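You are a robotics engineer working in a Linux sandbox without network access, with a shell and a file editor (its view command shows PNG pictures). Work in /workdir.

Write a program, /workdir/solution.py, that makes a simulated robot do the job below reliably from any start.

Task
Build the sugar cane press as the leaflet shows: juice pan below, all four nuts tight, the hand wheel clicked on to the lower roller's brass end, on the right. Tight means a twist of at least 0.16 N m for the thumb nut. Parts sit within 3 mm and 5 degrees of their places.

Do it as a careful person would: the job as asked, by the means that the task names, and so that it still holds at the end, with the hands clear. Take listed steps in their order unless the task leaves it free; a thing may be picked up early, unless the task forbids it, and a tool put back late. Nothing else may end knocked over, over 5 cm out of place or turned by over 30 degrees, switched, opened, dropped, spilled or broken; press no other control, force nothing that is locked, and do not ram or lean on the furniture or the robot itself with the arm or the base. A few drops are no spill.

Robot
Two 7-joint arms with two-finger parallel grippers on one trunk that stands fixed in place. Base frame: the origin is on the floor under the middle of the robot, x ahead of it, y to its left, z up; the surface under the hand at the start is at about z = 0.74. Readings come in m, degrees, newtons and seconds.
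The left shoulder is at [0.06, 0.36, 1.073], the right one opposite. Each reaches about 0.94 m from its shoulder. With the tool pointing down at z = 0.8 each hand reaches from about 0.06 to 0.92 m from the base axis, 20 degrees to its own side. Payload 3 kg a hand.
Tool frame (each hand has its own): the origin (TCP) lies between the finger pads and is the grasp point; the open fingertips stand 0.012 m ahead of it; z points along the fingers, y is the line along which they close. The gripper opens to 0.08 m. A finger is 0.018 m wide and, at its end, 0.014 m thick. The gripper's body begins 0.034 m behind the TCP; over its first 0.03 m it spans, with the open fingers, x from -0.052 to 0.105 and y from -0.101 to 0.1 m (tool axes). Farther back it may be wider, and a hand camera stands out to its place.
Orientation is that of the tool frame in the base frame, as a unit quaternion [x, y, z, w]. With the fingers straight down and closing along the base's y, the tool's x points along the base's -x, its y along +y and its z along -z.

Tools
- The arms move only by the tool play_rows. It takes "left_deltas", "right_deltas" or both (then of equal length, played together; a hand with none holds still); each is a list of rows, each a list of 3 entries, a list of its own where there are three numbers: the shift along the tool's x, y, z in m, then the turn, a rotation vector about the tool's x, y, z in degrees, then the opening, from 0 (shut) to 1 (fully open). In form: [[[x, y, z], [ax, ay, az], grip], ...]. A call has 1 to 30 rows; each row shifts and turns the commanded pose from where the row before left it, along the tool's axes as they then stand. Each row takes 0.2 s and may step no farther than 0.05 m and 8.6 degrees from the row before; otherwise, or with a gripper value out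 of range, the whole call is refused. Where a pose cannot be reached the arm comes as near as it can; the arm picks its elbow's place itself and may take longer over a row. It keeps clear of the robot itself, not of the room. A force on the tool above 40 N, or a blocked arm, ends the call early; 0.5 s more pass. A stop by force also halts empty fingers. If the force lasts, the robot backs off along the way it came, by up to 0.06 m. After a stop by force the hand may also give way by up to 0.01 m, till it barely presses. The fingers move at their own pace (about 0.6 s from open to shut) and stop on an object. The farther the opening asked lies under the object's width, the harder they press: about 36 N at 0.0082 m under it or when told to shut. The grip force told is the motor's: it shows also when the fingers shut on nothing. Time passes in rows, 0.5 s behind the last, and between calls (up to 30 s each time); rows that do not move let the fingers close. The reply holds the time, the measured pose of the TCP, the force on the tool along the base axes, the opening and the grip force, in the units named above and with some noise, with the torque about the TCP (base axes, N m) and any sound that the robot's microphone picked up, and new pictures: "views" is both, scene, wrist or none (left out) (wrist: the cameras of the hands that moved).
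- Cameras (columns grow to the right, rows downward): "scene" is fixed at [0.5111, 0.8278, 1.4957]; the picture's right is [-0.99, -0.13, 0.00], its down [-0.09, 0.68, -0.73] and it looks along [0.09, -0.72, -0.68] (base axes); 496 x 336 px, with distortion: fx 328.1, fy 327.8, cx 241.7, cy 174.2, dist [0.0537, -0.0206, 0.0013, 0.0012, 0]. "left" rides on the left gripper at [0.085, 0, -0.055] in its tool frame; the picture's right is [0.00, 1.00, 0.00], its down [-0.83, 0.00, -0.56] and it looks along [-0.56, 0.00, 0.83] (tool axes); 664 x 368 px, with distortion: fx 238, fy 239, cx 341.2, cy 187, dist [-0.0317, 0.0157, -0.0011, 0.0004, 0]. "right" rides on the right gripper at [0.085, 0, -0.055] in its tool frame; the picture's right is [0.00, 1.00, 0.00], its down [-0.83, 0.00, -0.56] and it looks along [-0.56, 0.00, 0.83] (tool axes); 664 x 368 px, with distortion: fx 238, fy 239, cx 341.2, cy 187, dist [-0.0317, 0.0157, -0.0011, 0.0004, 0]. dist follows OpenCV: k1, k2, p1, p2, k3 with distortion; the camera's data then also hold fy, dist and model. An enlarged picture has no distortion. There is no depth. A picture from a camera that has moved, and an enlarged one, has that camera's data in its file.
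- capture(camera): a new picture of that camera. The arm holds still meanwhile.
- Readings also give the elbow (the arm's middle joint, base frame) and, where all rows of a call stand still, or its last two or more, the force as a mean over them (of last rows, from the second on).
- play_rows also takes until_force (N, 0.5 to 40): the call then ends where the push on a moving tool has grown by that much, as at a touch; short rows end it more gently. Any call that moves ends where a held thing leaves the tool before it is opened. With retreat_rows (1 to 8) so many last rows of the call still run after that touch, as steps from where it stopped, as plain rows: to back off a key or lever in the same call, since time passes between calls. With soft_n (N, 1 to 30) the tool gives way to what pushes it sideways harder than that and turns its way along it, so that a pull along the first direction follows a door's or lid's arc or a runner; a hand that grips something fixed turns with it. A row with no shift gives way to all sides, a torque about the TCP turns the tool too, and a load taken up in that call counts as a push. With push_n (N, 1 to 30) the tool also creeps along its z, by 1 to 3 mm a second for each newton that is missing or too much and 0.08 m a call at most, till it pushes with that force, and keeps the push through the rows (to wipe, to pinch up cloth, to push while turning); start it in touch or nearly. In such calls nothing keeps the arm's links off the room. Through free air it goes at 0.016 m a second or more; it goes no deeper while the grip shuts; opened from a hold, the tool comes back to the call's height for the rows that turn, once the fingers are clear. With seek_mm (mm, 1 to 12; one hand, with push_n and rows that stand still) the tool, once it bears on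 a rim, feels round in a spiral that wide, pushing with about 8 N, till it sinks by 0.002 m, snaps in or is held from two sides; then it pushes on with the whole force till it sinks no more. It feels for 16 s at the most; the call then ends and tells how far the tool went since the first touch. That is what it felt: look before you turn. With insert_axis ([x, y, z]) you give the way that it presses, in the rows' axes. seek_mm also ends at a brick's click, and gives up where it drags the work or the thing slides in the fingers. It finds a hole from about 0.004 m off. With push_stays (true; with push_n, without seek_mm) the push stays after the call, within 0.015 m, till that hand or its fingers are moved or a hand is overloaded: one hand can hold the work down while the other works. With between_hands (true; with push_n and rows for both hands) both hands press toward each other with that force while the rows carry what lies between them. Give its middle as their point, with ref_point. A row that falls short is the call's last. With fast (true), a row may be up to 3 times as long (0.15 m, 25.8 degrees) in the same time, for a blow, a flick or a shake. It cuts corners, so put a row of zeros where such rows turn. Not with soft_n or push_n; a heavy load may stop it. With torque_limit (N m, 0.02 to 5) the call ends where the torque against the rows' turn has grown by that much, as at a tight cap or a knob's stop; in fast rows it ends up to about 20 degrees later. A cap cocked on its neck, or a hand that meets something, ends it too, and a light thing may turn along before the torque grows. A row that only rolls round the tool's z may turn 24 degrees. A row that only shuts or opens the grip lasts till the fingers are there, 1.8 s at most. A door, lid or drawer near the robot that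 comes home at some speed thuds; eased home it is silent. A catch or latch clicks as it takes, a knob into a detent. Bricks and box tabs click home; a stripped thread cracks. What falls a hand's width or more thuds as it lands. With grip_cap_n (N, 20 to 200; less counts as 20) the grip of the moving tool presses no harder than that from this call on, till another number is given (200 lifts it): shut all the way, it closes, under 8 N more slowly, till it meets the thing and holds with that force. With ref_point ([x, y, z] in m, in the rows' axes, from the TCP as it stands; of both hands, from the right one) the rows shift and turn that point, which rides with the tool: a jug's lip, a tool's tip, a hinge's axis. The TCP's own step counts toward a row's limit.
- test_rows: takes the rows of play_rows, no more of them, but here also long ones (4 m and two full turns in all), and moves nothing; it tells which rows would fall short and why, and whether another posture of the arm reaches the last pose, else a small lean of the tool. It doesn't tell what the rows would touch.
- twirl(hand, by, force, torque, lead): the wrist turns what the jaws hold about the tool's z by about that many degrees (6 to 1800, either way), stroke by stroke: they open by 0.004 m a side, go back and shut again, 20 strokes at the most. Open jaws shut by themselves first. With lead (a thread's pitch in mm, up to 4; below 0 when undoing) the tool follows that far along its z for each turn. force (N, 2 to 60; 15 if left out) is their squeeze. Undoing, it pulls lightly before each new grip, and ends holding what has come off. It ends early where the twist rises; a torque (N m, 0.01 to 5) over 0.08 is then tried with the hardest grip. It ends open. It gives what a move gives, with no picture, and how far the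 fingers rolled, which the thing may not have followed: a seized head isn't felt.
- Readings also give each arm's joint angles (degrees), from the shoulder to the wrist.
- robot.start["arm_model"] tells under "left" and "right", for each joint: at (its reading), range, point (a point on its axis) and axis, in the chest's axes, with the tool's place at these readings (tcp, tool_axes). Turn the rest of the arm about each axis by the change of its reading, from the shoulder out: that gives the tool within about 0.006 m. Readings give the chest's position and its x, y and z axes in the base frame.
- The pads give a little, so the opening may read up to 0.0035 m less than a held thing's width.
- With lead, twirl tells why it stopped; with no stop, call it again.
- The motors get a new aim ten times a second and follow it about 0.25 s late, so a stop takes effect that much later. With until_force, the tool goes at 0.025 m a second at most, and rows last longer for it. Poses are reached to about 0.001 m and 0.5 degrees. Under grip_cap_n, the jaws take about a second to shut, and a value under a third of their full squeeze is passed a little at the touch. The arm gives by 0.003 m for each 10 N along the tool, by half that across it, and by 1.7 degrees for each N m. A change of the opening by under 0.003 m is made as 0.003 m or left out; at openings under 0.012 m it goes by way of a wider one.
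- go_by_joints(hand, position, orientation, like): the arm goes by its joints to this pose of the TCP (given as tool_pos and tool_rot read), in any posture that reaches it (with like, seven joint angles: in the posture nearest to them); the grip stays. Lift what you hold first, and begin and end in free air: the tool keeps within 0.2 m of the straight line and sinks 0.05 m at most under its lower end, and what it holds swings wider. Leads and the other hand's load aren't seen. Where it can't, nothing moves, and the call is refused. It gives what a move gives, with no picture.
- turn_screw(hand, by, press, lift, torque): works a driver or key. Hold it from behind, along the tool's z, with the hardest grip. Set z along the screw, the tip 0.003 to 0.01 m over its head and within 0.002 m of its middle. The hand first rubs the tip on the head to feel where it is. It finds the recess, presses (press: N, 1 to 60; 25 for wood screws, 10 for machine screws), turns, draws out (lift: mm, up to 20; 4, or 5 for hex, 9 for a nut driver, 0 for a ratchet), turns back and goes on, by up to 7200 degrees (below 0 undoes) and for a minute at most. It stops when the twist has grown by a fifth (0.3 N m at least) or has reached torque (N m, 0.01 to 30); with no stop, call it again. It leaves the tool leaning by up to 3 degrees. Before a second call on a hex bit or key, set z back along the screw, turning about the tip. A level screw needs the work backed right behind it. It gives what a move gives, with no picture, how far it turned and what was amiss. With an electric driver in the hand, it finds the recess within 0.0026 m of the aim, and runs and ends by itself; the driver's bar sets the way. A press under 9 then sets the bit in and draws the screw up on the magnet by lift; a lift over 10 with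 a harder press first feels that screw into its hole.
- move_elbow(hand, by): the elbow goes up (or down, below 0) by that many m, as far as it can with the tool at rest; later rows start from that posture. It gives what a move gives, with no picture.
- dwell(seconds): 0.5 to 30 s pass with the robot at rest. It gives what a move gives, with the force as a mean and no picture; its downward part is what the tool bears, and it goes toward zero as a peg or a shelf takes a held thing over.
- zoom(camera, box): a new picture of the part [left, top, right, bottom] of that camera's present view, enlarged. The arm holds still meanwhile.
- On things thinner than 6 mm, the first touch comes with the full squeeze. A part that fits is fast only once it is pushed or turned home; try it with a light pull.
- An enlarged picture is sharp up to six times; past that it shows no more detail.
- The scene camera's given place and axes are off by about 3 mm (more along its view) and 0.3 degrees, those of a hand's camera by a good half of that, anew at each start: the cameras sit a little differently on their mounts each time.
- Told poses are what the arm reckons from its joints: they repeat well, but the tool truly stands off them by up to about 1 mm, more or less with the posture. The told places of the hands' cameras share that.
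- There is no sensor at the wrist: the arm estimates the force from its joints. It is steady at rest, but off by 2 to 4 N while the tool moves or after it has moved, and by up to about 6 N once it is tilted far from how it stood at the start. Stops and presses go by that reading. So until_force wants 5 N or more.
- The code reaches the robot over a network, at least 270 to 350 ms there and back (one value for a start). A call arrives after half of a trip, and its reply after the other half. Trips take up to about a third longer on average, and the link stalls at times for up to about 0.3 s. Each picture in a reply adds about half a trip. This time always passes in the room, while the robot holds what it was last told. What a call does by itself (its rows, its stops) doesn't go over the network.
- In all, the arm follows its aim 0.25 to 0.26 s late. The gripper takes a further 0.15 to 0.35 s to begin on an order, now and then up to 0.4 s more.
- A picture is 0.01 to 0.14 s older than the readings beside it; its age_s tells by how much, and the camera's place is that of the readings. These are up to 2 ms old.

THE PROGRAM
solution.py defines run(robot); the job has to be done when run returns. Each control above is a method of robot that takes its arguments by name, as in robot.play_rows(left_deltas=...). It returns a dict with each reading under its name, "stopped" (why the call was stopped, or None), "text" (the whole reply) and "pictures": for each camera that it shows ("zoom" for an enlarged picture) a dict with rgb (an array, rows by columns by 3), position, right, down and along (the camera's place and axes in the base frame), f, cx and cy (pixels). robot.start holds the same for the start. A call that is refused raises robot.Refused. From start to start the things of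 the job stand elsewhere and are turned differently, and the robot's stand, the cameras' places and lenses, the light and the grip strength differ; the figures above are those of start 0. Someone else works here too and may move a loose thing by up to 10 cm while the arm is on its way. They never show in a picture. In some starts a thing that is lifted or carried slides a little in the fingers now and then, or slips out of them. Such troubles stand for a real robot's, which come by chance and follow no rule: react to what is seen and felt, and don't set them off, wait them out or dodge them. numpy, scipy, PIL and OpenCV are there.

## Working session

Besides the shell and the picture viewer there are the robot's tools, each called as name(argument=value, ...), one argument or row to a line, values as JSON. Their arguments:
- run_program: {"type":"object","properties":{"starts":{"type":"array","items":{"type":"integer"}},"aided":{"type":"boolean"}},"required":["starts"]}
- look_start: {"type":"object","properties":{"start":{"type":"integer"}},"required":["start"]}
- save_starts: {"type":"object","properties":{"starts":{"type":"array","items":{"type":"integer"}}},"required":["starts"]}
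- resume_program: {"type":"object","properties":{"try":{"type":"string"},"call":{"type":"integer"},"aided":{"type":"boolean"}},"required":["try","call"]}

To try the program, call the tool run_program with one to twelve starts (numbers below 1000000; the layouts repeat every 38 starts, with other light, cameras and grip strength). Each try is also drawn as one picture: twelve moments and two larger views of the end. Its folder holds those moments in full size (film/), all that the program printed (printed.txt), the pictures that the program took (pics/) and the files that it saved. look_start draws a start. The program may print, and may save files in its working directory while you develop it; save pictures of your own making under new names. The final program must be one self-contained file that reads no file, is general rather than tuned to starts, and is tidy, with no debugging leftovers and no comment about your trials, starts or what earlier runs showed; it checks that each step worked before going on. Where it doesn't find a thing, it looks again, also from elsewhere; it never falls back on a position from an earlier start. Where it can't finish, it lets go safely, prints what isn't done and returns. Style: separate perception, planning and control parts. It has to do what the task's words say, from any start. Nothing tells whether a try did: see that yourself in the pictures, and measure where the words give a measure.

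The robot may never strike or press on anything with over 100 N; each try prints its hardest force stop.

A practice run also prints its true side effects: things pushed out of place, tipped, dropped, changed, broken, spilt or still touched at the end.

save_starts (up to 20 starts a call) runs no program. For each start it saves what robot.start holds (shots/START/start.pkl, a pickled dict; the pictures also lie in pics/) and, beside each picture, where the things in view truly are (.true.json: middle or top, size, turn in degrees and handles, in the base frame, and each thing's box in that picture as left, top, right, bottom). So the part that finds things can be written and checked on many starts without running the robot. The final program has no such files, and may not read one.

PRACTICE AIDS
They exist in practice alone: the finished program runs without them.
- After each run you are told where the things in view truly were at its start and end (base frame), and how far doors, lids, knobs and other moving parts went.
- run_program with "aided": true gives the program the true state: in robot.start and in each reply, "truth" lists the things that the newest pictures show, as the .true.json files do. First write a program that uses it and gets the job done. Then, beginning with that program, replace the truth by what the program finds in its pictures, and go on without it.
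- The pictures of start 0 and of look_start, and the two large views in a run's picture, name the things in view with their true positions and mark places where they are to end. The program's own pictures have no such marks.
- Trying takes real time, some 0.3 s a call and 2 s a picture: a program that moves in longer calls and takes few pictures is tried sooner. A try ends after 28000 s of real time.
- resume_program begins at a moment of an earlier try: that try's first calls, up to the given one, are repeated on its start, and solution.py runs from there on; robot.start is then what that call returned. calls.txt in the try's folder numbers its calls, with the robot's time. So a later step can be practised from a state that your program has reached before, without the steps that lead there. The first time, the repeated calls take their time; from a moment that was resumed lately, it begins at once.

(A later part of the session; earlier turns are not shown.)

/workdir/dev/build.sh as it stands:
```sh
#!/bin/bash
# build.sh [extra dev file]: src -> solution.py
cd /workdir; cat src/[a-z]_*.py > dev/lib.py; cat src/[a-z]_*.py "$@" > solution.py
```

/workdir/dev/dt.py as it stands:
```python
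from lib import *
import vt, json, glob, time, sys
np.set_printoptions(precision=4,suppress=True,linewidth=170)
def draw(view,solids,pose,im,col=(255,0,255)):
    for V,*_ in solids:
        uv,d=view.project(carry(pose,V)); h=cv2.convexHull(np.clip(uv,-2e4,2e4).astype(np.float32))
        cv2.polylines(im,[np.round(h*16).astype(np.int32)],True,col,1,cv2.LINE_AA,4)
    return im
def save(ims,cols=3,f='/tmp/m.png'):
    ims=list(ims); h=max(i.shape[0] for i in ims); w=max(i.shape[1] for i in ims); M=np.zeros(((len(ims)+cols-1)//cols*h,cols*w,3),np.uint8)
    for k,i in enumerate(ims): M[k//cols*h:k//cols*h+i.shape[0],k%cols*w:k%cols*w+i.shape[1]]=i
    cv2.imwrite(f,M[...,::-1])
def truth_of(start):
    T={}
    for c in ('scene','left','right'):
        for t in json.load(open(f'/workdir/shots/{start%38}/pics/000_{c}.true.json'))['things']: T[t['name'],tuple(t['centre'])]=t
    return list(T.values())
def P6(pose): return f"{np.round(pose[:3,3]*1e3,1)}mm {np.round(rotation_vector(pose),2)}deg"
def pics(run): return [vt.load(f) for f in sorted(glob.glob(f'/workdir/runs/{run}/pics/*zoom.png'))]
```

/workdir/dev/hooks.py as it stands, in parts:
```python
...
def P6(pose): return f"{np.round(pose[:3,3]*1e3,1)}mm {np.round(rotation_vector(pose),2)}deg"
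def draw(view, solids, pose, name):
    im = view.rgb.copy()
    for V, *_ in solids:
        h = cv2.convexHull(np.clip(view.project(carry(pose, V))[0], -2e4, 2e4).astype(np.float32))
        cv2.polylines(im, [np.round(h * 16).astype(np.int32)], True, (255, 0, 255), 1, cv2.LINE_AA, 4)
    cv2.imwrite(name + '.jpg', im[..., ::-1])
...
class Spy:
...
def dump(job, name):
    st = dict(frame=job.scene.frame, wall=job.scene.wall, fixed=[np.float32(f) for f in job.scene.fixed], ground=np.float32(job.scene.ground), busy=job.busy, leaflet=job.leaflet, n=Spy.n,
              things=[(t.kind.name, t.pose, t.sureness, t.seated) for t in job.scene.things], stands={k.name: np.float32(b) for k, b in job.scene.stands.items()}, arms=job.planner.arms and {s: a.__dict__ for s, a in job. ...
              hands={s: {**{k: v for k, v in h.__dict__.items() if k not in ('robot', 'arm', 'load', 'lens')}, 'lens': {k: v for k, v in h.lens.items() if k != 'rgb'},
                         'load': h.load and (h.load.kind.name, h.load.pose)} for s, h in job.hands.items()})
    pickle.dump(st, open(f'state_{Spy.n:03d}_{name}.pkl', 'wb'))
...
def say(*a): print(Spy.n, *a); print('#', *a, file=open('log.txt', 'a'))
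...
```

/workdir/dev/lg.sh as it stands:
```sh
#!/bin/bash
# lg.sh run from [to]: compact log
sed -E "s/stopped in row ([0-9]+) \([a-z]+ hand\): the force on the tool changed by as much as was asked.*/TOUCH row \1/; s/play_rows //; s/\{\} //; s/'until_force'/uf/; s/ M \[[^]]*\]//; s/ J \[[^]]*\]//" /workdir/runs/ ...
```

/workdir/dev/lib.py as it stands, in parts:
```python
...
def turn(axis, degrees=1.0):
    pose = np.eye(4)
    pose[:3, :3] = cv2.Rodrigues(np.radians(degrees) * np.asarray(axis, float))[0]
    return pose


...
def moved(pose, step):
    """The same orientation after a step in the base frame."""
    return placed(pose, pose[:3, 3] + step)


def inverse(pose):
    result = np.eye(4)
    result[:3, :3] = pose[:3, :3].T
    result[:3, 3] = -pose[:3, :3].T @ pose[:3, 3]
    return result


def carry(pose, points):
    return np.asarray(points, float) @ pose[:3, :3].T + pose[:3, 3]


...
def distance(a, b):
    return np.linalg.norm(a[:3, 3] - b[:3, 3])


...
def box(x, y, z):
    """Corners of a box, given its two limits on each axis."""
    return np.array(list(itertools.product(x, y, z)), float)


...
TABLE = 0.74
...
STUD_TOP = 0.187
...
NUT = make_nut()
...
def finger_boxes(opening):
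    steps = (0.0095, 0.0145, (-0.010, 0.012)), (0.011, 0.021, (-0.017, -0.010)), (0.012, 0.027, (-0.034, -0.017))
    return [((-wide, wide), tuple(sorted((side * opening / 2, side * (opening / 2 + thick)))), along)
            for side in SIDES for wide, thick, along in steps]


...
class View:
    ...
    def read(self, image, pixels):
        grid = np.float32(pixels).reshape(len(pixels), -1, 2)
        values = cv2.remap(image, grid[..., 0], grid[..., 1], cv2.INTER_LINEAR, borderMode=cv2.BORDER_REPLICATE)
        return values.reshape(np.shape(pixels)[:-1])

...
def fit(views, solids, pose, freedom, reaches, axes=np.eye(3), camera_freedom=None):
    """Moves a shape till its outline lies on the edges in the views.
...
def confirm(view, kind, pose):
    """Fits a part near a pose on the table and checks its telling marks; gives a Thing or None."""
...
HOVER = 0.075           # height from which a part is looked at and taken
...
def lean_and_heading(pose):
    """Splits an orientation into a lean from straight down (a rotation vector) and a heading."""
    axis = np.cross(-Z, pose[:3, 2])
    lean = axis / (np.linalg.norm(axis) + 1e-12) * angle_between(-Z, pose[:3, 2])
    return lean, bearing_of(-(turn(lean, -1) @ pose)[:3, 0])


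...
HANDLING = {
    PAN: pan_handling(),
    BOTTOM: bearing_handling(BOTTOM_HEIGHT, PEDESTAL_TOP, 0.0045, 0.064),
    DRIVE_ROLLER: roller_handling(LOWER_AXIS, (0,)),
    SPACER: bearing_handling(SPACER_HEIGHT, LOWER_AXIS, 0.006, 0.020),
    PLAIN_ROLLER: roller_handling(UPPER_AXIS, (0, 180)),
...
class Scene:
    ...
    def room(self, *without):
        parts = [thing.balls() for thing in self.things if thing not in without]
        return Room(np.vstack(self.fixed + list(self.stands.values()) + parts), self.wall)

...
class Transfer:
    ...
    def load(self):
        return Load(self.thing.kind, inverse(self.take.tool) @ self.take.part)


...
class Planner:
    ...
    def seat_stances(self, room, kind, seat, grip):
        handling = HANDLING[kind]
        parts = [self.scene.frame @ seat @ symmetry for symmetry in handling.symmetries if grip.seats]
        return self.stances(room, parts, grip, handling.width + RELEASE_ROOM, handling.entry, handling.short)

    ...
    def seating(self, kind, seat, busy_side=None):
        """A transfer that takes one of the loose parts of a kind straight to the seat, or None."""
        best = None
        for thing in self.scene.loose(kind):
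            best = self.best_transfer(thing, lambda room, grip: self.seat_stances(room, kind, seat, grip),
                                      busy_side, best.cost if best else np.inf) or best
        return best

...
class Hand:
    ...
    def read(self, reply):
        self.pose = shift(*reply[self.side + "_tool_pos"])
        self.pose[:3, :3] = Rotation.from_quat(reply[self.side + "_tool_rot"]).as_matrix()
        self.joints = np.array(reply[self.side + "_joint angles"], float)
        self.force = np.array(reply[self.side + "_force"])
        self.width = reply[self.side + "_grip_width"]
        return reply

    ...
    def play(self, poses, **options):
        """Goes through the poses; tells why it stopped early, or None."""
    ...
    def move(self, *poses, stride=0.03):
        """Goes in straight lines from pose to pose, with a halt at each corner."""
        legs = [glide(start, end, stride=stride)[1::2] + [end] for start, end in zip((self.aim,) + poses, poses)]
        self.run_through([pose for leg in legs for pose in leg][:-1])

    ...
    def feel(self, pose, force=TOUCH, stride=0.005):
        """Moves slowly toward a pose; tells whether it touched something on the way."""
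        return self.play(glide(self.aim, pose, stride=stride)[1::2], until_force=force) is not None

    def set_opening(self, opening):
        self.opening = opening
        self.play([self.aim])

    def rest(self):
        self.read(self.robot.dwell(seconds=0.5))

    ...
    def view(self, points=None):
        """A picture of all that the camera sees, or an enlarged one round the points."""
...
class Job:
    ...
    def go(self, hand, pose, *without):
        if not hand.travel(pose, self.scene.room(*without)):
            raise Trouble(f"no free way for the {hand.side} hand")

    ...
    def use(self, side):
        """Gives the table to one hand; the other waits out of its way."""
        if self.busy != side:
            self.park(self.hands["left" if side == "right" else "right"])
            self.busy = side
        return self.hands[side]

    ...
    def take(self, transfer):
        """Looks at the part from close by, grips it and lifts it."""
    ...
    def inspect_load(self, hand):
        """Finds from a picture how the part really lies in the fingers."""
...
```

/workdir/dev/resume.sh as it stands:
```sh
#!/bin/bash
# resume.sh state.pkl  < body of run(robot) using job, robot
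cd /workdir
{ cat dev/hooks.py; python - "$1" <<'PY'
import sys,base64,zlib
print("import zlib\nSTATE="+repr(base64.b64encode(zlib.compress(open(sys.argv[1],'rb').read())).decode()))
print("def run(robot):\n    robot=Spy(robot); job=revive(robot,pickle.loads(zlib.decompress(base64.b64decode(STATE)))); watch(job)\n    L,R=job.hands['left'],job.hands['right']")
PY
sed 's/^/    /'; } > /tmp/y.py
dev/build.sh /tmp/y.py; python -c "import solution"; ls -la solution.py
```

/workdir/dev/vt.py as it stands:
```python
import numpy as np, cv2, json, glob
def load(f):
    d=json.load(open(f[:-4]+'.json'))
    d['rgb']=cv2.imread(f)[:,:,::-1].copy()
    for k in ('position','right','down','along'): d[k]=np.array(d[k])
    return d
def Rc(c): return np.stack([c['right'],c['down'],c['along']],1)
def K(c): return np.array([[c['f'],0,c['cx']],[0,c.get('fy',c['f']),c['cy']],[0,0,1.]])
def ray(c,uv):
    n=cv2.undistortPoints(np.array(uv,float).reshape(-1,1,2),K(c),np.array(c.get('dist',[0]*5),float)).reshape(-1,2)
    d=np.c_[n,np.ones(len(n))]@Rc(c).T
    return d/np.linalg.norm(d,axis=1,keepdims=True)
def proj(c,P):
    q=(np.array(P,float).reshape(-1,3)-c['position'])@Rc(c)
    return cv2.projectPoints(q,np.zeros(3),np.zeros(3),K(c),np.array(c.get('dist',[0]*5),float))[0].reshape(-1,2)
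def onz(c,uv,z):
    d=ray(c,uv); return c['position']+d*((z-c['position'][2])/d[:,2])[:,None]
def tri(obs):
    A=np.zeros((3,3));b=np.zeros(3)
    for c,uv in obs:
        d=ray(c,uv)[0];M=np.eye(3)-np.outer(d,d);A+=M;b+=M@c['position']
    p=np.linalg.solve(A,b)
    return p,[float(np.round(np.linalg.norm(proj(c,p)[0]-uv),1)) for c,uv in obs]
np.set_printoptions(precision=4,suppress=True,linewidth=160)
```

resume_program(
  try="012_start0",
  call=94,
)

```text
start 0: the program ran to its end; ended at 372 s after 99 calls; force stops 0; side effects: none; picture: runs/013_start0/film.png
truly, at the start (base frame, m): juice pan middle [0.738, -0.286, 0.755], turned 87.0 degrees; bottom bearing middle [0.53, 0.339, 0.751], turned 8.0 degrees; bottom bearing middle [0.607, 0.463, 0.751], turned 43.0 degrees; spacer bearing middle [0.548, 0.247, 0.765], turned 96.0 degrees; spacer bearing middle [0.611, 0.352, 0.765], turned 100.0 degrees; clamp bearing middle [0.539, 0.15, 0.756], turned 153.0 degrees; clamp bearing middle [0.558, -0.095, 0.756], turned 110.0 degrees; drive roller middle [0.734, 0.241, 0.77], turned 157.0 degrees; plain roller middle [0.812, 0.221, 0.77], turned 157.0 degrees; thumb nut middle [0.514, -0.03, 0.748], turned 162.0 degrees; thumb nut middle [0.663, -0.112, 0.748], turned -61.0 degrees; thumb nut middle [0.559, -0.201, 0.748], turned 154.0 degrees; thumb nut middle [0.664, -0.178, 0.748], turned -177.0 degrees; hand wheel middle [0.799, -0.146, 0.805], turned 105.0 degrees; roller rest middle [0.774, 0.238, 0.748], turned -113.0 degrees; wheel holder middle [0.798, -0.142, 0.757], turned -75.0 degrees
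truly, at the end (base frame, m): juice pan middle [0.707, 0.04, 0.767], turned 90.0 degrees; bottom bearing middle [0.708, 0.101, 0.821], turned 90.0 degrees; bottom bearing middle [0.707, -0.022, 0.821], turned 89.0 degrees; spacer bearing middle [0.708, 0.103, 0.857], turned 90.0 degrees; spacer bearing middle [0.707, -0.022, 0.857], turned 90.0 degrees; clamp bearing middle [0.708, 0.102, 0.898], turned 90.0 degrees; clamp bearing middle [0.707, -0.023, 0.898], turned 90.0 degrees; drive roller middle [0.708, 0.027, 0.832], turned 180.0 degrees; plain roller middle [0.708, 0.041, 0.882], turned 180.0 degrees; thumb nut middle [0.514, -0.03, 0.748], turned 162.0 degrees; thumb nut middle [0.663, -0.112, 0.748], turned -61.0 degrees; thumb nut middle [0.559, -0.201, 0.748], turned 154.0 degrees; thumb nut middle [0.714, -0.138, 0.748], turned 74.0 degrees; hand wheel middle [0.799, -0.147, 0.805], turned -71.0 degrees; wheel holder middle [0.799, -0.147, 0.757], turned -72.0 degrees; leaflet middle [1.02, 0.039, 0.873], turned -93.0 degrees
192 
left_moment: [0.0, -0.15, -0.29]
left_grip_width: 0.0267
left_grip_force: 0.1
left_joint angles: [-65.7, -42.9, 35.6, 147.3, 24.7, 71.3, -91.4]
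left_elbow: [0.035, 0.189, 1.3501]
right_tool_pos: [0.7351, -0.0201, 0.9396]
right_tool_rot: [0.866, -0.499, -0.01, 0.007]
right_force: [1.1, -0.9, -1.0]
right_mean force: [1.36, -0.9, -0.44]
right_moment: [-0.07, 0.19, -0.19]
right_grip_width: 0.0
right_grip_force: 20.8
right_joint angles: [13.6, 49.0, 20.6, 66.2, -15.9, 68.8, -86.4]
right_elbow: [0.3341, -0.264, 1.2221]
chest position: [-0.0001, -0.0, 1.073]
chest axes: [[1.0, 0.0, 0.0], [0.0, 1.0, 0.0], [0.0, 0.0, 1.0]]
heard: thud
fingers rolled: 60.0
strokes: 1
stopped: the grip shut on nothing
```

```bash
cd /workdir; grep '^#' runs/013_start0/log.txt | grep -v 'take\|installed' | cut -c1-160| head -30; W=260 dev/lg.sh 013_start0 176 | grep -v '^#' | head -20; ls runs/013_start0/ runs/013_start0/pics | tail -42 | tr '\n' ' '; cd dev; python - <<'E'
from dt import *
fs=sorted(glob.glob('/workdir/runs/013_start0/held*')); ps=sorted(glob.glob('/workdir/runs/013_start0/pics/*.png'))
save([cv2.imread(f)[...,::-1] for f in [fs[0],fs[2],fs[-1]]+ps[-3:]],2)
E
```

```text
# 105 lowered drive roller [ 0.8 -1.1  1.6]
# 117 held spacer bearing [-0.6  0.2  0. ]mm [-0.06 -0.38  0.05]deg {'blue': 0.89, 'hole': 0.98} 0.0199
# 119 lowered spacer bearing [ 0.5  0.3 15. ]
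# 131 held spacer bearing [-0.2 -0.1 -1.2]mm [ 0.16 -0.36 -0.05]deg {'blue': 0.98, 'hole': 0.88} 0.0198
# 133 lowered spacer bearing [ 0.3 -0.1 16.1]
# 146 lowered plain roller [0.3 0.  1.5]
# 158 held clamp bearing [-1.   0.1 -1.2]mm [-0.17 -0.72 -0.06]deg {'black': 0.85, 'hole': 0.97} 0.0198
# 160 lowered clamp bearing [ 0.5 -0.7 11.1]
# 172 held clamp bearing [-2.1  0.1  0.1]mm [-0.19 -0.67  0.03]deg {'black': 0.74, 'hole': 1.0} 0.0197
# 174 lowered clamp bearing [-0.1  0.1 12.4]
# 188 held thumb nut [-2.8  0.1 -0. ]mm [-0.01 -1.39 -0.  ]deg {'brass': 1.0, 'hole': 1.0} 0.0255
# 
176 324.6 left 3 [0.7096, 0.1028, 0.9834] F [0.5, -1.0, 1.7] w 0.0267 0.1  
178 331.4 left 18 [0.3902, 0.5101, 1.0925] F [0.9, -2.7, 1.8] w 0.0267 0.2  
180 335.7 right 15 [0.6662, -0.176, 0.8288] F [0.8, 0.9, -1.8] w 0.0396 0.1  
182 337.3 right 1 [0.6643, -0.1778, 0.7986] F [0.5, 0.5, -2.0] w 0.0396 0.1  
183 340.0 right 9 {uf: 7.0} [0.6645, -0.1773, 0.7535] F [-0.3, 0.2, -2.0] w 0.0396 0.0  
184 341.5 right 1 [0.6644, -0.1773, 0.7533] F [-0.3, 0.2, -2.0] w 0.0255 36.5  
185 343.1 right 4 [0.6641, -0.1774, 0.8278] F [1.0, 0.3, -3.1] w 0.0255 36.3  
187 346.9 right 12 [0.7366, -0.0214, 0.9609] F [1.4, 0.4, -2.6] w 0.0255 36.2  
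189 348.4 right 1 [0.7347, -0.0216, 0.9451] F [1.4, -0.1, -3.1] w 0.0255 36.4  
190 350.4 right 6 {uf: 7.0} [0.7346, -0.021, 0.9413] F [1.8, -0.2, -3.0] w 0.0255 36.1 TOUCH row 6
192 371.8 twirl right 0 {'hand': 'right', 'by': 720, 'lead': 1.25, 'torque': 0.22} [0.7351, -0.0201, 0.9396] F [1.1, -0.9, -1.0] w 0.0 20.8 the grip shut on nothing {'heard': 'thud', 'fingers rolled': 60.0, 'strokes': 1}
pics printed.txt solution.py state_107_dri.pkl state_121_spa.pkl state_135_spa.pkl state_148_pla.pkl state_162_cla.pkl state_176_cla.pkl state_190_thu.pkl state_191_nuton.pkl state_193_twirled.pkl  runs/013_start0/pics: 121_zoom.json 121_zoom.png 137_zoom.json 137_zoom.png 145_zoom.json 145_zoom.png 153_zoom.json 153_zoom.png 160_zoom.json 160_zoom.png 168_zoom.json 168_zoom.png 183_zoom.json 183_zoom.png 191_zoom.json 191_zoom.png 198_zoom.json 198_zoom.png 206_zoom.json 206_zoom.png 216_zoom.json 216_zoom.png 224_zoom.json 224_zoom.png 227_zoom.json 227_zoom.png 230_zoom.json 230_zoom.png 
```

View /tmp/m.png

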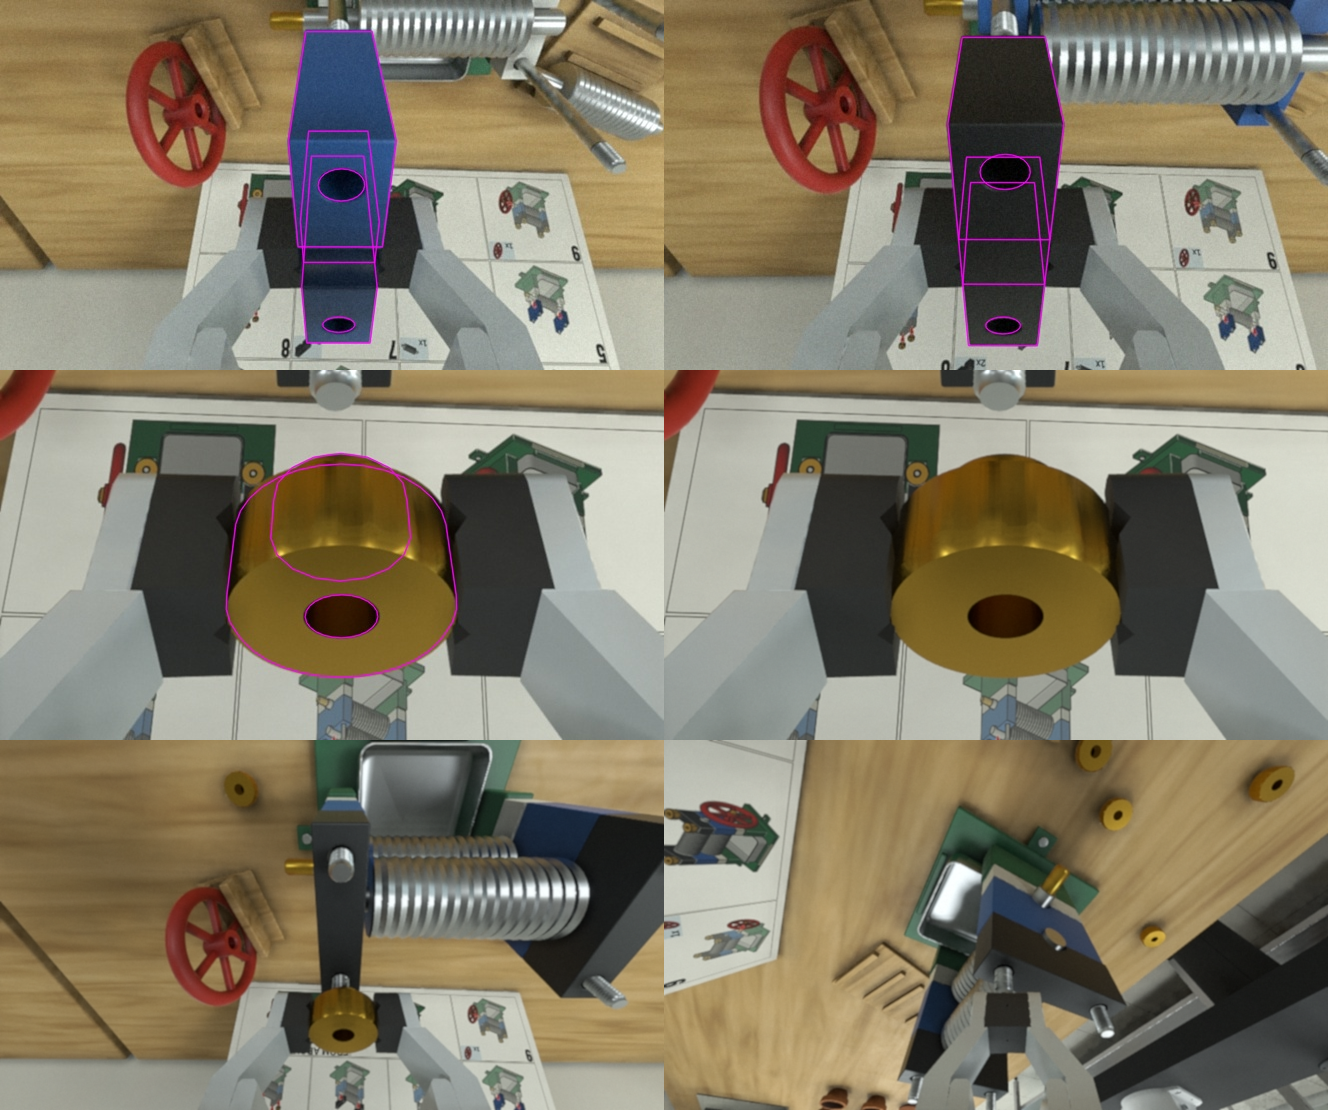

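```bash
cd /workdir; sed -n '176,195p' runs/013_start0/calls.txt | cut -c1-150; grep -E '^(180|182|183|184|185|187) ' runs/013_start0/log.txt | cut -c1-220; dev/resume.sh runs/013_start0/state_176_cla.pkl <<'E'
def tr(r,name='thumb nut'): return [t['centre'] for t in r.get('truth',[]) if t['name']==name]
import pickle
t=job.planner.seating(NUT,HANDLING[NUT].seats[0],job.busy)
hand=job.use(t.side); hand.opening=0.04
job.go(hand,moved(t.take.tool,Z*HOVER)); v=hand.view(); seen=confirm(v,NUT,t.thing.pose); say('seen',seen.position,P6(hand.pose),tr(robot.last))
tool=seen.pose@inverse(t.thing.pose)@t.take.tool
hand.move(tool); hand.rest()
def look(tag):
    pose=hand.pose@t.load.pose
    v=hand.view(carry(pose,box((-.03,.03),(-.03,.03),(-.01,.02)))); r=fit([v],NUT.solids,pose,(0.003,0.003,0.003,0.5,2,0.2),(0.006,0.003,0.0015,0.001),axes=v.tool[:3,:3])
    draw(v,NUT.solids+[(carry(inverse(r.pose)@v.tool,box(*l)),0) for l in finger_boxes(hand.width)[::3]],r.pose,'look_'+tag)
    say(tag,'nut in tool',(inverse(v.tool)@r.pose)[:3,3]*1e3,'base',r.pose[:3,3],'tool',hand.pose[:3,3],round(lean_and_heading(hand.pose)[1]),hand.width,[c for c in tr(robot.last) if abs(c[0]-pose[0,3])+abs(c[1]-pose[1,3])<0.02])
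look('open'); hand.set_opening(0); look('shut'); hand.move(moved(hand.aim,Z*0.03)); hand.rest(); look('lifted')
for a in (90,90):
    hand.move(hand.aim@turn(Z,-a if hand.joints[6]<-45 else a)); hand.rest(); look('turned%d'%Spy.n)
E
```

```text
176 324.6 s play_rows
177 326.8 s test_rows
178 331.4 s play_rows
179 331.9 s test_rows
180 335.7 s play_rows
181 336.0 s zoom
182 337.3 s play_rows
183 340.0 s play_rows
184 341.5 s play_rows
185 343.1 s play_rows
186 343.6 s test_rows
187 346.9 s play_rows
188 347.1 s zoom
189 348.4 s play_rows
190 350.4 s play_rows
191 350.8 s zoom
192 371.8 s twirl
193 372.1 s zoom
180 335.7 play_rows right 15 {} [0.6662, -0.176, 0.8288] F [0.8, 0.9, -1.8] M [-0.14, 0.05, -0.15] w 0.0396 0.1 J [20.8, 34.2, -4.1, 108.1, 3.6, 38.0, 29.0]  
182 337.3 play_rows right 1 {} [0.6643, -0.1778, 0.7986] F [0.5, 0.5, -2.0] M [-0.1, 0.1, 0.0] w 0.0396 0.1 J [20.3, 37.3, -3.6, 108.1, 4.2, 34.7, 28.4]  
183 340.0 play_rows right 9 {'until_force': 7.0} [0.6645, -0.1773, 0.7535] F [-0.3, 0.2, -2.0] M [-0.2, 0.18, -0.05] w 0.0396 0.0 J [20.1, 43.0, -3.2, 106.1, 4.7, 30.9, 28.7]  
184 341.5 play_rows right 1 {} [0.6644, -0.1773, 0.7533] F [-0.3, 0.2, -2.0] M [-0.21, 0.19, -0.04] w 0.0255 36.5 J [20.1, 43.1, -3.2, 106.2, 4.7, 30.9, 28.7]  
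185 343.1 play_rows right 4 {} [0.6641, -0.1774, 0.8278] F [1.0, 0.3, -3.1] M [-0.09, 0.17, -0.02] w 0.0255 36.3 J [20.6, 33.8, -3.9, 108.7, 3.9, 37.6, 29.2]  
187 346.9 play_rows right 12 {} [0.7366, -0.0214, 0.9609] F [1.4, 0.4, -2.6] M [-0.04, 0.22, -0.12] w 0.0255 36.2 J [26.4, 45.1, 0.4, 67.4, -0.6, 67.4, 26.7]  
-rw-r--r-- 1 agent agent 129879 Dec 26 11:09 solution.py
```

resume_program(
  try="013_start0",
  call=176,
  aided=true,
)

```text
start 0: the program crashed; ended at 325 s after 0 calls; force stops 0; side effects: none; picture: runs/014_start0/film.png
truly, at the start (base frame, m): juice pan middle [0.738, -0.286, 0.755], turned 87.0 degrees; bottom bearing middle [0.53, 0.339, 0.751], turned 8.0 degrees; bottom bearing middle [0.607, 0.463, 0.751], turned 43.0 degrees; spacer bearing middle [0.548, 0.247, 0.765], turned 96.0 degrees; spacer bearing middle [0.611, 0.352, 0.765], turned 100.0 degrees; clamp bearing middle [0.539, 0.15, 0.756], turned 153.0 degrees; clamp bearing middle [0.558, -0.095, 0.756], turned 110.0 degrees; drive roller middle [0.734, 0.241, 0.77], turned 157.0 degrees; plain roller middle [0.812, 0.221, 0.77], turned 157.0 degrees; thumb nut middle [0.514, -0.03, 0.748], turned 162.0 degrees; thumb nut middle [0.663, -0.112, 0.748], turned -61.0 degrees; thumb nut middle [0.559, -0.201, 0.748], turned 154.0 degrees; thumb nut middle [0.664, -0.178, 0.748], turned -177.0 degrees; hand wheel middle [0.799, -0.146, 0.805], turned 105.0 degrees; roller rest middle [0.774, 0.238, 0.748], turned -113.0 degrees; wheel holder middle [0.798, -0.142, 0.757], turned -75.0 degrees
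truly, at the end (base frame, m): juice pan middle [0.707, 0.04, 0.767], turned 90.0 degrees; bottom bearing middle [0.708, 0.101, 0.821], turned 90.0 degrees; bottom bearing middle [0.707, -0.022, 0.821], turned 89.0 degrees; spacer bearing middle [0.708, 0.103, 0.857], turned 90.0 degrees; spacer bearing middle [0.707, -0.022, 0.857], turned 90.0 degrees; clamp bearing middle [0.708, 0.102, 0.898], turned 90.0 degrees; clamp bearing middle [0.707, -0.022, 0.898], turned 90.0 degrees; drive roller middle [0.708, 0.027, 0.832], turned 180.0 degrees; plain roller middle [0.708, 0.041, 0.882], turned 180.0 degrees; thumb nut middle [0.514, -0.03, 0.748], turned 162.0 degrees; thumb nut middle [0.663, -0.112, 0.748], turned -61.0 degrees; thumb nut middle [0.559, -0.201, 0.748], turned 154.0 degrees; thumb nut middle [0.664, -0.178, 0.748], turned -177.0 degrees; hand wheel middle [0.799, -0.146, 0.805], turned 105.0 degrees; roller rest middle [0.776, 0.237, 0.748], turned -113.0 degrees; wheel holder middle [0.798, -0.142, 0.757], turned -75.0 degrees
Traceback (most recent call last):
  File "solution.py", line 1698, in run
    robot=Spy(robot); job=revive(robot,pickle.loads(zlib.decompress(base64.b64decode(STATE)))); watch(job)
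                                       ^^^^^^
UnboundLocalError: cannot access local variable 'pickle' where it is not associated with a value
```

```bash
cd /workdir; sed -i '/^    import pickle$/d' solution.py
```

```text
(no output)
```

resume_program(
  try="013_start0",
  call=176,
  aided=true,
)

```text
start 0: the program crashed; ended at 353 s after 17 calls; force stops 0; side effects: cp nut3 is still touched; picture: runs/015_start0/film.png
truly, at the start (base frame, m): juice pan middle [0.738, -0.286, 0.755], turned 87.0 degrees; bottom bearing middle [0.53, 0.339, 0.751], turned 8.0 degrees; bottom bearing middle [0.607, 0.463, 0.751], turned 43.0 degrees; spacer bearing middle [0.548, 0.247, 0.765], turned 96.0 degrees; spacer bearing middle [0.611, 0.352, 0.765], turned 100.0 degrees; clamp bearing middle [0.539, 0.15, 0.756], turned 153.0 degrees; clamp bearing middle [0.558, -0.095, 0.756], turned 110.0 degrees; drive roller middle [0.734, 0.241, 0.77], turned 157.0 degrees; plain roller middle [0.812, 0.221, 0.77], turned 157.0 degrees; thumb nut middle [0.514, -0.03, 0.748], turned 162.0 degrees; thumb nut middle [0.663, -0.112, 0.748], turned -61.0 degrees; thumb nut middle [0.559, -0.201, 0.748], turned 154.0 degrees; thumb nut middle [0.664, -0.178, 0.748], turned -177.0 degrees; hand wheel middle [0.799, -0.146, 0.805], turned 105.0 degrees; roller rest middle [0.774, 0.238, 0.748], turned -113.0 degrees; wheel holder middle [0.798, -0.142, 0.757], turned -75.0 degrees
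truly, at the end (base frame, m): juice pan middle [0.707, 0.04, 0.767], turned 90.0 degrees; bottom bearing middle [0.708, 0.101, 0.821], turned 90.0 degrees; bottom bearing middle [0.707, -0.022, 0.821], turned 89.0 degrees; spacer bearing middle [0.708, 0.103, 0.857], turned 90.0 degrees; spacer bearing middle [0.707, -0.022, 0.857], turned 90.0 degrees; clamp bearing middle [0.708, 0.102, 0.898], turned 90.0 degrees; clamp bearing middle [0.707, -0.022, 0.898], turned 90.0 degrees; drive roller middle [0.708, 0.027, 0.832], turned 180.0 degrees; plain roller middle [0.708, 0.041, 0.882], turned 180.0 degrees; thumb nut middle [0.514, -0.03, 0.748], turned 162.0 degrees; thumb nut middle [0.663, -0.112, 0.748], turned -61.0 degrees; thumb nut middle [0.559, -0.201, 0.748], turned 154.0 degrees; thumb nut middle [0.662, -0.179, 0.777], turned 60.0 degrees; hand wheel middle [0.798, -0.182, 0.805], turned 137.0 degrees; wheel holder middle [0.794, -0.179, 0.757], turned -43.0 degrees; leaflet middle [1.02, 0.039, 0.873], turned -93.0 degrees
181 seen [ 0.664  -0.1779  0.7485] [ 666.1 -175.9  828.2]mm [ -23.01 -178.29    0.18]deg [[0.514, -0.03, 0.748], [0.663, -0.112, 0.748], [0.559, -0.201, 0.748], [0.664, -0.178, 0.748]]
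184 open nut in tool [-1.5886 -0.9531  5.3344] base [ 0.6643 -0.1776  0.7488] tool [ 0.6633 -0.177   0.754 ] -15 0.0396 [[0.664, -0.178, 0.748]]
186 shut nut in tool [-2.1662  0.0636  5.5637] base [ 0.6651 -0.1767  0.7484] tool [ 0.6632 -0.177   0.7539] -15 0.0255 [[0.664, -0.177, 0.749]]
189 lifted nut in tool [-2.2618  0.0719  5.5897] base [ 0.6657 -0.177   0.7787] tool [ 0.6638 -0.1771  0.7842] -15 0.0255 [[0.665, -0.177, 0.779]]
192 turned191 nut in tool [-3.1865  0.1118  6.1735] base [ 0.6634 -0.1798  0.7779] tool [ 0.6637 -0.1774  0.7841] -105 0.0255 [[0.663, -0.178, 0.778]]
Traceback (most recent call last):
  File "solution.py", line 1713, in run
    hand.move(hand.aim@turn(Z,-a if hand.joints[6]<-45 else a)); hand.rest(); look('turned%d'%Spy.n)
    ~~~~~~~~~^^^^^^^^^^^^^^^^^^^^^^^^^^^^^^^^^^^^^^^^^^^^^^^^^^
  File "solution.py", line 1330, in move
    self.run_through([pose for leg in legs for pose in leg][:-1])
    ~~~~~~~~~~~~~~~~^^^^^^^^^^^^^^^^^^^^^^^^^^^^^^^^^^^^^^^^^^^^^
  File "solution.py", line 1325, in run_through
    raise Trouble(f"the {self.side} hand did not get through: {stopped}")
<run_path>.Trouble: the right hand did not get through: it fell short
```

```bash
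cd /workdir/dev; python - <<'E'
from dt import *
fs=sorted(glob.glob('/workdir/runs/015_start0/look*')); print(fs)
save([cv2.imread(f)[...,::-1] for f in fs[:4]],2)
E
```

```text
['/workdir/runs/015_start0/look_lifted.jpg', '/workdir/runs/015_start0/look_open.jpg', '/workdir/runs/015_start0/look_shut.jpg', '/workdir/runs/015_start0/look_turned191.jpg']
```

View /tmp/m.png

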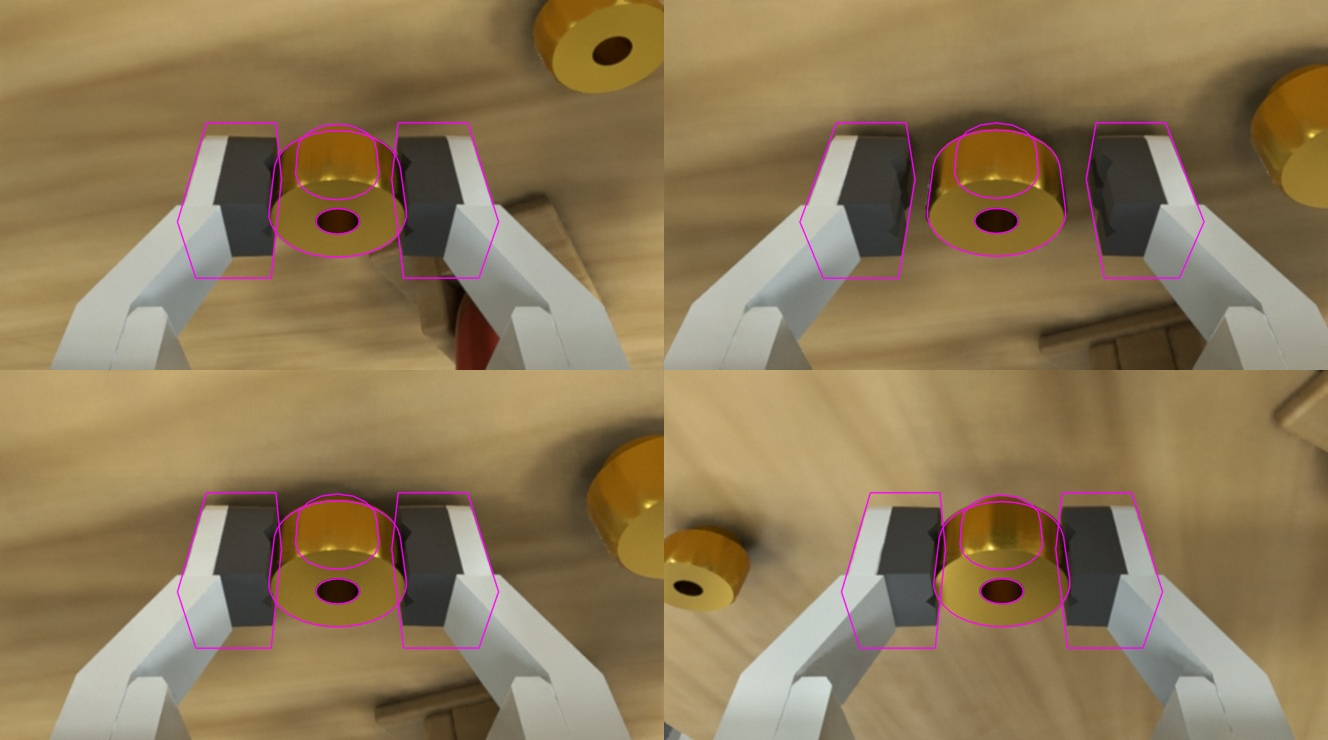

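```bash
cd /workdir; cat >> dev/hooks.py <<'E'
def tr(r, name='thumb nut', near=None):
    return [(t['centre'], t['yaw'], t['tilt']) for t in r.get('truth', []) if t['name'] == name and (near is None or np.linalg.norm(np.subtract(t['centre'], near)) < 0.04)]
def extra(r): return {a: b for a, b in r.items() if not a.startswith(('left_', 'right_', 'chest')) and a not in ('text', 'pictures', 'truth')}
def state(hand, tag, ref=None):
    say(tag, 'pos', np.round((hand.pose[:3, 3] - (0 if ref is None else ref)) * 1e3, 1), 'F', hand.force, 'M', hand.robot.last.get(hand.side + '_moment'), 'w', hand.width, 'J7', hand.joints[6], extra(hand.robot.last))
E
dev/resume.sh runs/013_start0/state_176_cla.pkl <<'E'
seat=HANDLING[NUT].seats[0]
t=job.planner.seating(NUT,seat,job.busy)
hand=job.use(t.side); hand.opening=0.04
job.go(hand,moved(t.take.tool,Z*HOVER)); v=hand.view(); seen=confirm(v,NUT,t.thing.pose)
tool=seen.pose@inverse(t.thing.pose)@t.take.tool
hand.move(tool); state(hand,'down',tool[:3,3])
for i in range(3):
    hand.play([moved(hand.aim,(tool-hand.pose)[:3,3])]); state(hand,'corr',tool[:3,3])
    if distance(hand.pose,tool)<0.0004: break
hand.set_opening(0); off=(inverse(hand.pose)@seen.pose)[:3,3]; say('offset',off*1e3)
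job.scene.things.remove(t.thing); hand.load=t.load; hand.load.pose[0,3]=off[0]
hand.move(moved(hand.aim,Z*HOVER))
puts=[p for p in job.planner.seat_stances(job.scene.room(),NUT,seat,HANDLING[NUT].grips[0]) if p.side==hand.side]
put=min(puts,key=lambda p:abs(p.outer.joints[6]+160))
part=hand.frame@inverse(job.scene.frame)@put.part; tool=part@inverse(hand.load.pose); stud=part[:3,3]*(1,1,0)+Z*(TABLE+STUD_TOP+0.0145)
job.go(hand,moved(tool,HANDLING[NUT].entry)); keep=hand.load.pose.copy(); job.inspect_load(hand); say('fit',hand.load.pose[:3,3]*1e3); hand.load.pose=keep
hand.move(moved(tool,Z*0.019)); state(hand,'above',stud); hand.view(carry(part,box((-.02,.02),(-.02,.02),(0,.03))))
hand.feel(moved(tool,Z*0.004),stride=0.002); state(hand,'touch',stud); hand.view(carry(part,box((-.02,.02),(-.02,.02),(0,.03)))); dump(job,'touch')
hand.play([hand.aim]*5,push_n=6,seek_mm=3); state(hand,'seek',stud); hand.aim=hand.pose; hand.view(carry(part,box((-.02,.02),(-.02,.02),(0,.03))))
for i in range(4):
    r=hand.read(robot.play_rows(**{hand.side+'_deltas':[[[0,0,0],[0,0,12],0]]*5},push_n=6,ref_point=[off[0],0,0])); state(hand,'turn',stud)
hand.aim=hand.pose; hand.view(carry(part,box((-.02,.02),(-.02,.02),(0,.03)))); dump(job,'turned')
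hand.play([moved(hand.aim,Z*0.002)]); hand.rest(); state(hand,'pull',stud); hand.view(carry(part,box((-.02,.02),(-.02,.02),(0,.03))))
E
```

```text
-rw-r--r-- 1 agent agent 131189 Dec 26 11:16 solution.py
```

resume_program(
  try="013_start0",
  call=176,
)

```text
start 0: the program ran to its end; ended at 371 s after 28 calls; force stops 0; side effects: cp nut3 is still touched; picture: runs/016_start0/film.png
truly, at the start (base frame, m): juice pan middle [0.738, -0.286, 0.755], turned 87.0 degrees; bottom bearing middle [0.53, 0.339, 0.751], turned 8.0 degrees; bottom bearing middle [0.607, 0.463, 0.751], turned 43.0 degrees; spacer bearing middle [0.548, 0.247, 0.765], turned 96.0 degrees; spacer bearing middle [0.611, 0.352, 0.765], turned 100.0 degrees; clamp bearing middle [0.539, 0.15, 0.756], turned 153.0 degrees; clamp bearing middle [0.558, -0.095, 0.756], turned 110.0 degrees; drive roller middle [0.734, 0.241, 0.77], turned 157.0 degrees; plain roller middle [0.812, 0.221, 0.77], turned 157.0 degrees; thumb nut middle [0.514, -0.03, 0.748], turned 162.0 degrees; thumb nut middle [0.663, -0.112, 0.748], turned -61.0 degrees; thumb nut middle [0.559, -0.201, 0.748], turned 154.0 degrees; thumb nut middle [0.664, -0.178, 0.748], turned -177.0 degrees; hand wheel middle [0.799, -0.146, 0.805], turned 105.0 degrees; roller rest middle [0.774, 0.238, 0.748], turned -113.0 degrees; wheel holder middle [0.798, -0.142, 0.757], turned -75.0 degrees
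truly, at the end (base frame, m): juice pan middle [0.707, 0.04, 0.767], turned 90.0 degrees; bottom bearing middle [0.708, 0.101, 0.821], turned 90.0 degrees; bottom bearing middle [0.707, -0.022, 0.821], turned 89.0 degrees; spacer bearing middle [0.708, 0.103, 0.857], turned 90.0 degrees; spacer bearing middle [0.707, -0.022, 0.857], turned 90.0 degrees; clamp bearing middle [0.708, 0.102, 0.898], turned 90.0 degrees; clamp bearing middle [0.707, -0.022, 0.898], turned 90.0 degrees; drive roller middle [0.708, 0.027, 0.832], turned 180.0 degrees; plain roller middle [0.708, 0.041, 0.882], turned 180.0 degrees; thumb nut middle [0.514, -0.03, 0.748], turned 162.0 degrees; thumb nut middle [0.663, -0.112, 0.748], turned -61.0 degrees; thumb nut middle [0.559, -0.201, 0.748], turned 154.0 degrees; thumb nut middle [0.737, -0.022, 0.93], turned 143.0 degrees; hand wheel middle [0.799, -0.146, 0.805], turned 105.0 degrees; wheel holder middle [0.798, -0.142, 0.757], turned -75.0 degrees; leaflet middle [1.02, 0.039, 0.873], turned -93.0 degrees
[-0.13, 0.09, 0.13] w 0.0396 J7 28.8 {'stopped': None, 'clock': 340.5, "right joints allow a turn about the tool's z of": [120.0, -270.0]}
185 corr pos [-0.8 -0.6  0.6] F [ 0.2  1.6 -1.6] M [-0.37, 0.13, -0.11] w 0.0396 J7 28.8 {'stopped': None, 'clock': 341.6, "right joints allow a turn about the tool's z of": [120.0, -270.0]}
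186 offset [-0.5944  0.5152  5.8983]
190 fit [-2.4619  0.1001  5.9785]
191 above pos [-0.4 -0.1  5.2] F [ 0.8 -0.4 -2.3] M [-0.18, 0.06, 0.03] w 0.0255 J7 -143.3 {'stopped': None, 'clock': 352.7, "right joints allow a turn about the tool's z of": [280.0, -70.0]}
193 touch pos [ 0.4 -0.6 -5.8] F [ 1.7 -0.7 -0.2] M [-0.04, 0.24, -0.1] w 0.0255 J7 -143.3 {'stopped': "stopped in row 7 (right hand): the force on the tool changed by as much as was asked; the commanded pose now lies on the row's line, as far along as the tool got", 'clock': 355.4, "right joints allow a turn about the tool's z of": [280.0, -70.0], 'stopped in row 7 (right hand)': "the force on the tool changed by as much as was asked; the commanded pose now lies on the row's line, as far along as the tool got"}
195 seek pos [ 0.4 -0.6 -5.8] F [ 0.8 -1.1 -0.1] M [-0.04, 0.18, -0.1] w 0.0255 J7 -143.2 {'stopped': 'stopped in row 5 (right hand): it sank and bears again, or is held from two sides; the commanded pose is now the measured one', 'clock': 359.9, "right joints allow a turn about the tool's z of": [280.0, -70.0], 'the right tool went since the first touch': [0.0, 0.0, 0.0], 'stopped in row 5 (right hand)': 'it sank and bears again, or is held from two sides; the commanded pose is now the measured one'}
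197 turn pos [ 0.2 -1.3 -5.8] F [-1.6 -2.4  5.3] M [-0.01, 0.33, -0.02] w 0.0255 J7 -86.7 {'stopped': None, 'clock': 362.3, "right joints allow a turn about the tool's z of": [220.0, -130.0]}
198 turn pos [-0.5 -1.2 -6.1] F [-0.4 -2.4  6.9] M [-0.07, 0.3, 0.0] w 0.0255 J7 -30.0 {'stopped': None, 'clock': 364.1, "right joints allow a turn about the tool's z of": [160.0, -190.0]}
199 turn pos [-0.7 -0.5 -6.2] F [-0.3 -2.1  5.5] M [0.1, 0.29, -0.05] w 0.0255 J7 26.3 {'stopped': None, 'clock': 365.9, "right joints allow a turn about the tool's z of": [100.0, -250.0]}
200 turn pos [-0.4  0.  -6.3] F [-0.6 -2.6  5.3] M [-0.15, 0.33, 0.01] w 0.0255 J7 82.8 {'stopped': None, 'clock': 367.8, "right joints allow a turn about the tool's z of": [40.0, -310.0]}
203 pull pos [-0.4  0.  -6.3] F [ 0.5 -1.8  2.6] M [-0.15, 0.28, -0.02] w 0.0255 J7 82.7 {'stopped': None, 'clock': 370.6}
```

```bash
cd /workdir/dev; cat > lastpics.py <<'E'
from dt import *
run=sorted(glob.glob('/workdir/runs/*'))[-1] if sys.argv[1]=='-' else '/workdir/runs/'+sys.argv[1]
fs=sorted(glob.glob(run+'/pics/*.png'),key=lambda f:int(f.split('/')[-1].split('_')[0]))[-int(sys.argv[2]):]; print([f.split('/')[-1] for f in fs])
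k=float(sys.argv[4]) if len(sys.argv)>4 else 1
save([cv2.resize(cv2.imread(f),None,fx=k,fy=k,interpolation=cv2.INTER_AREA)[...,::-1] for f in fs],int(sys.argv[3]) if len(sys.argv)>3 else 2)
E
python lastpics.py - 6 3 0.7
```

```text
['228_zoom.png', '230_zoom.png', '232_zoom.png', '235_zoom.png', '240_zoom.png', '243_zoom.png']
```

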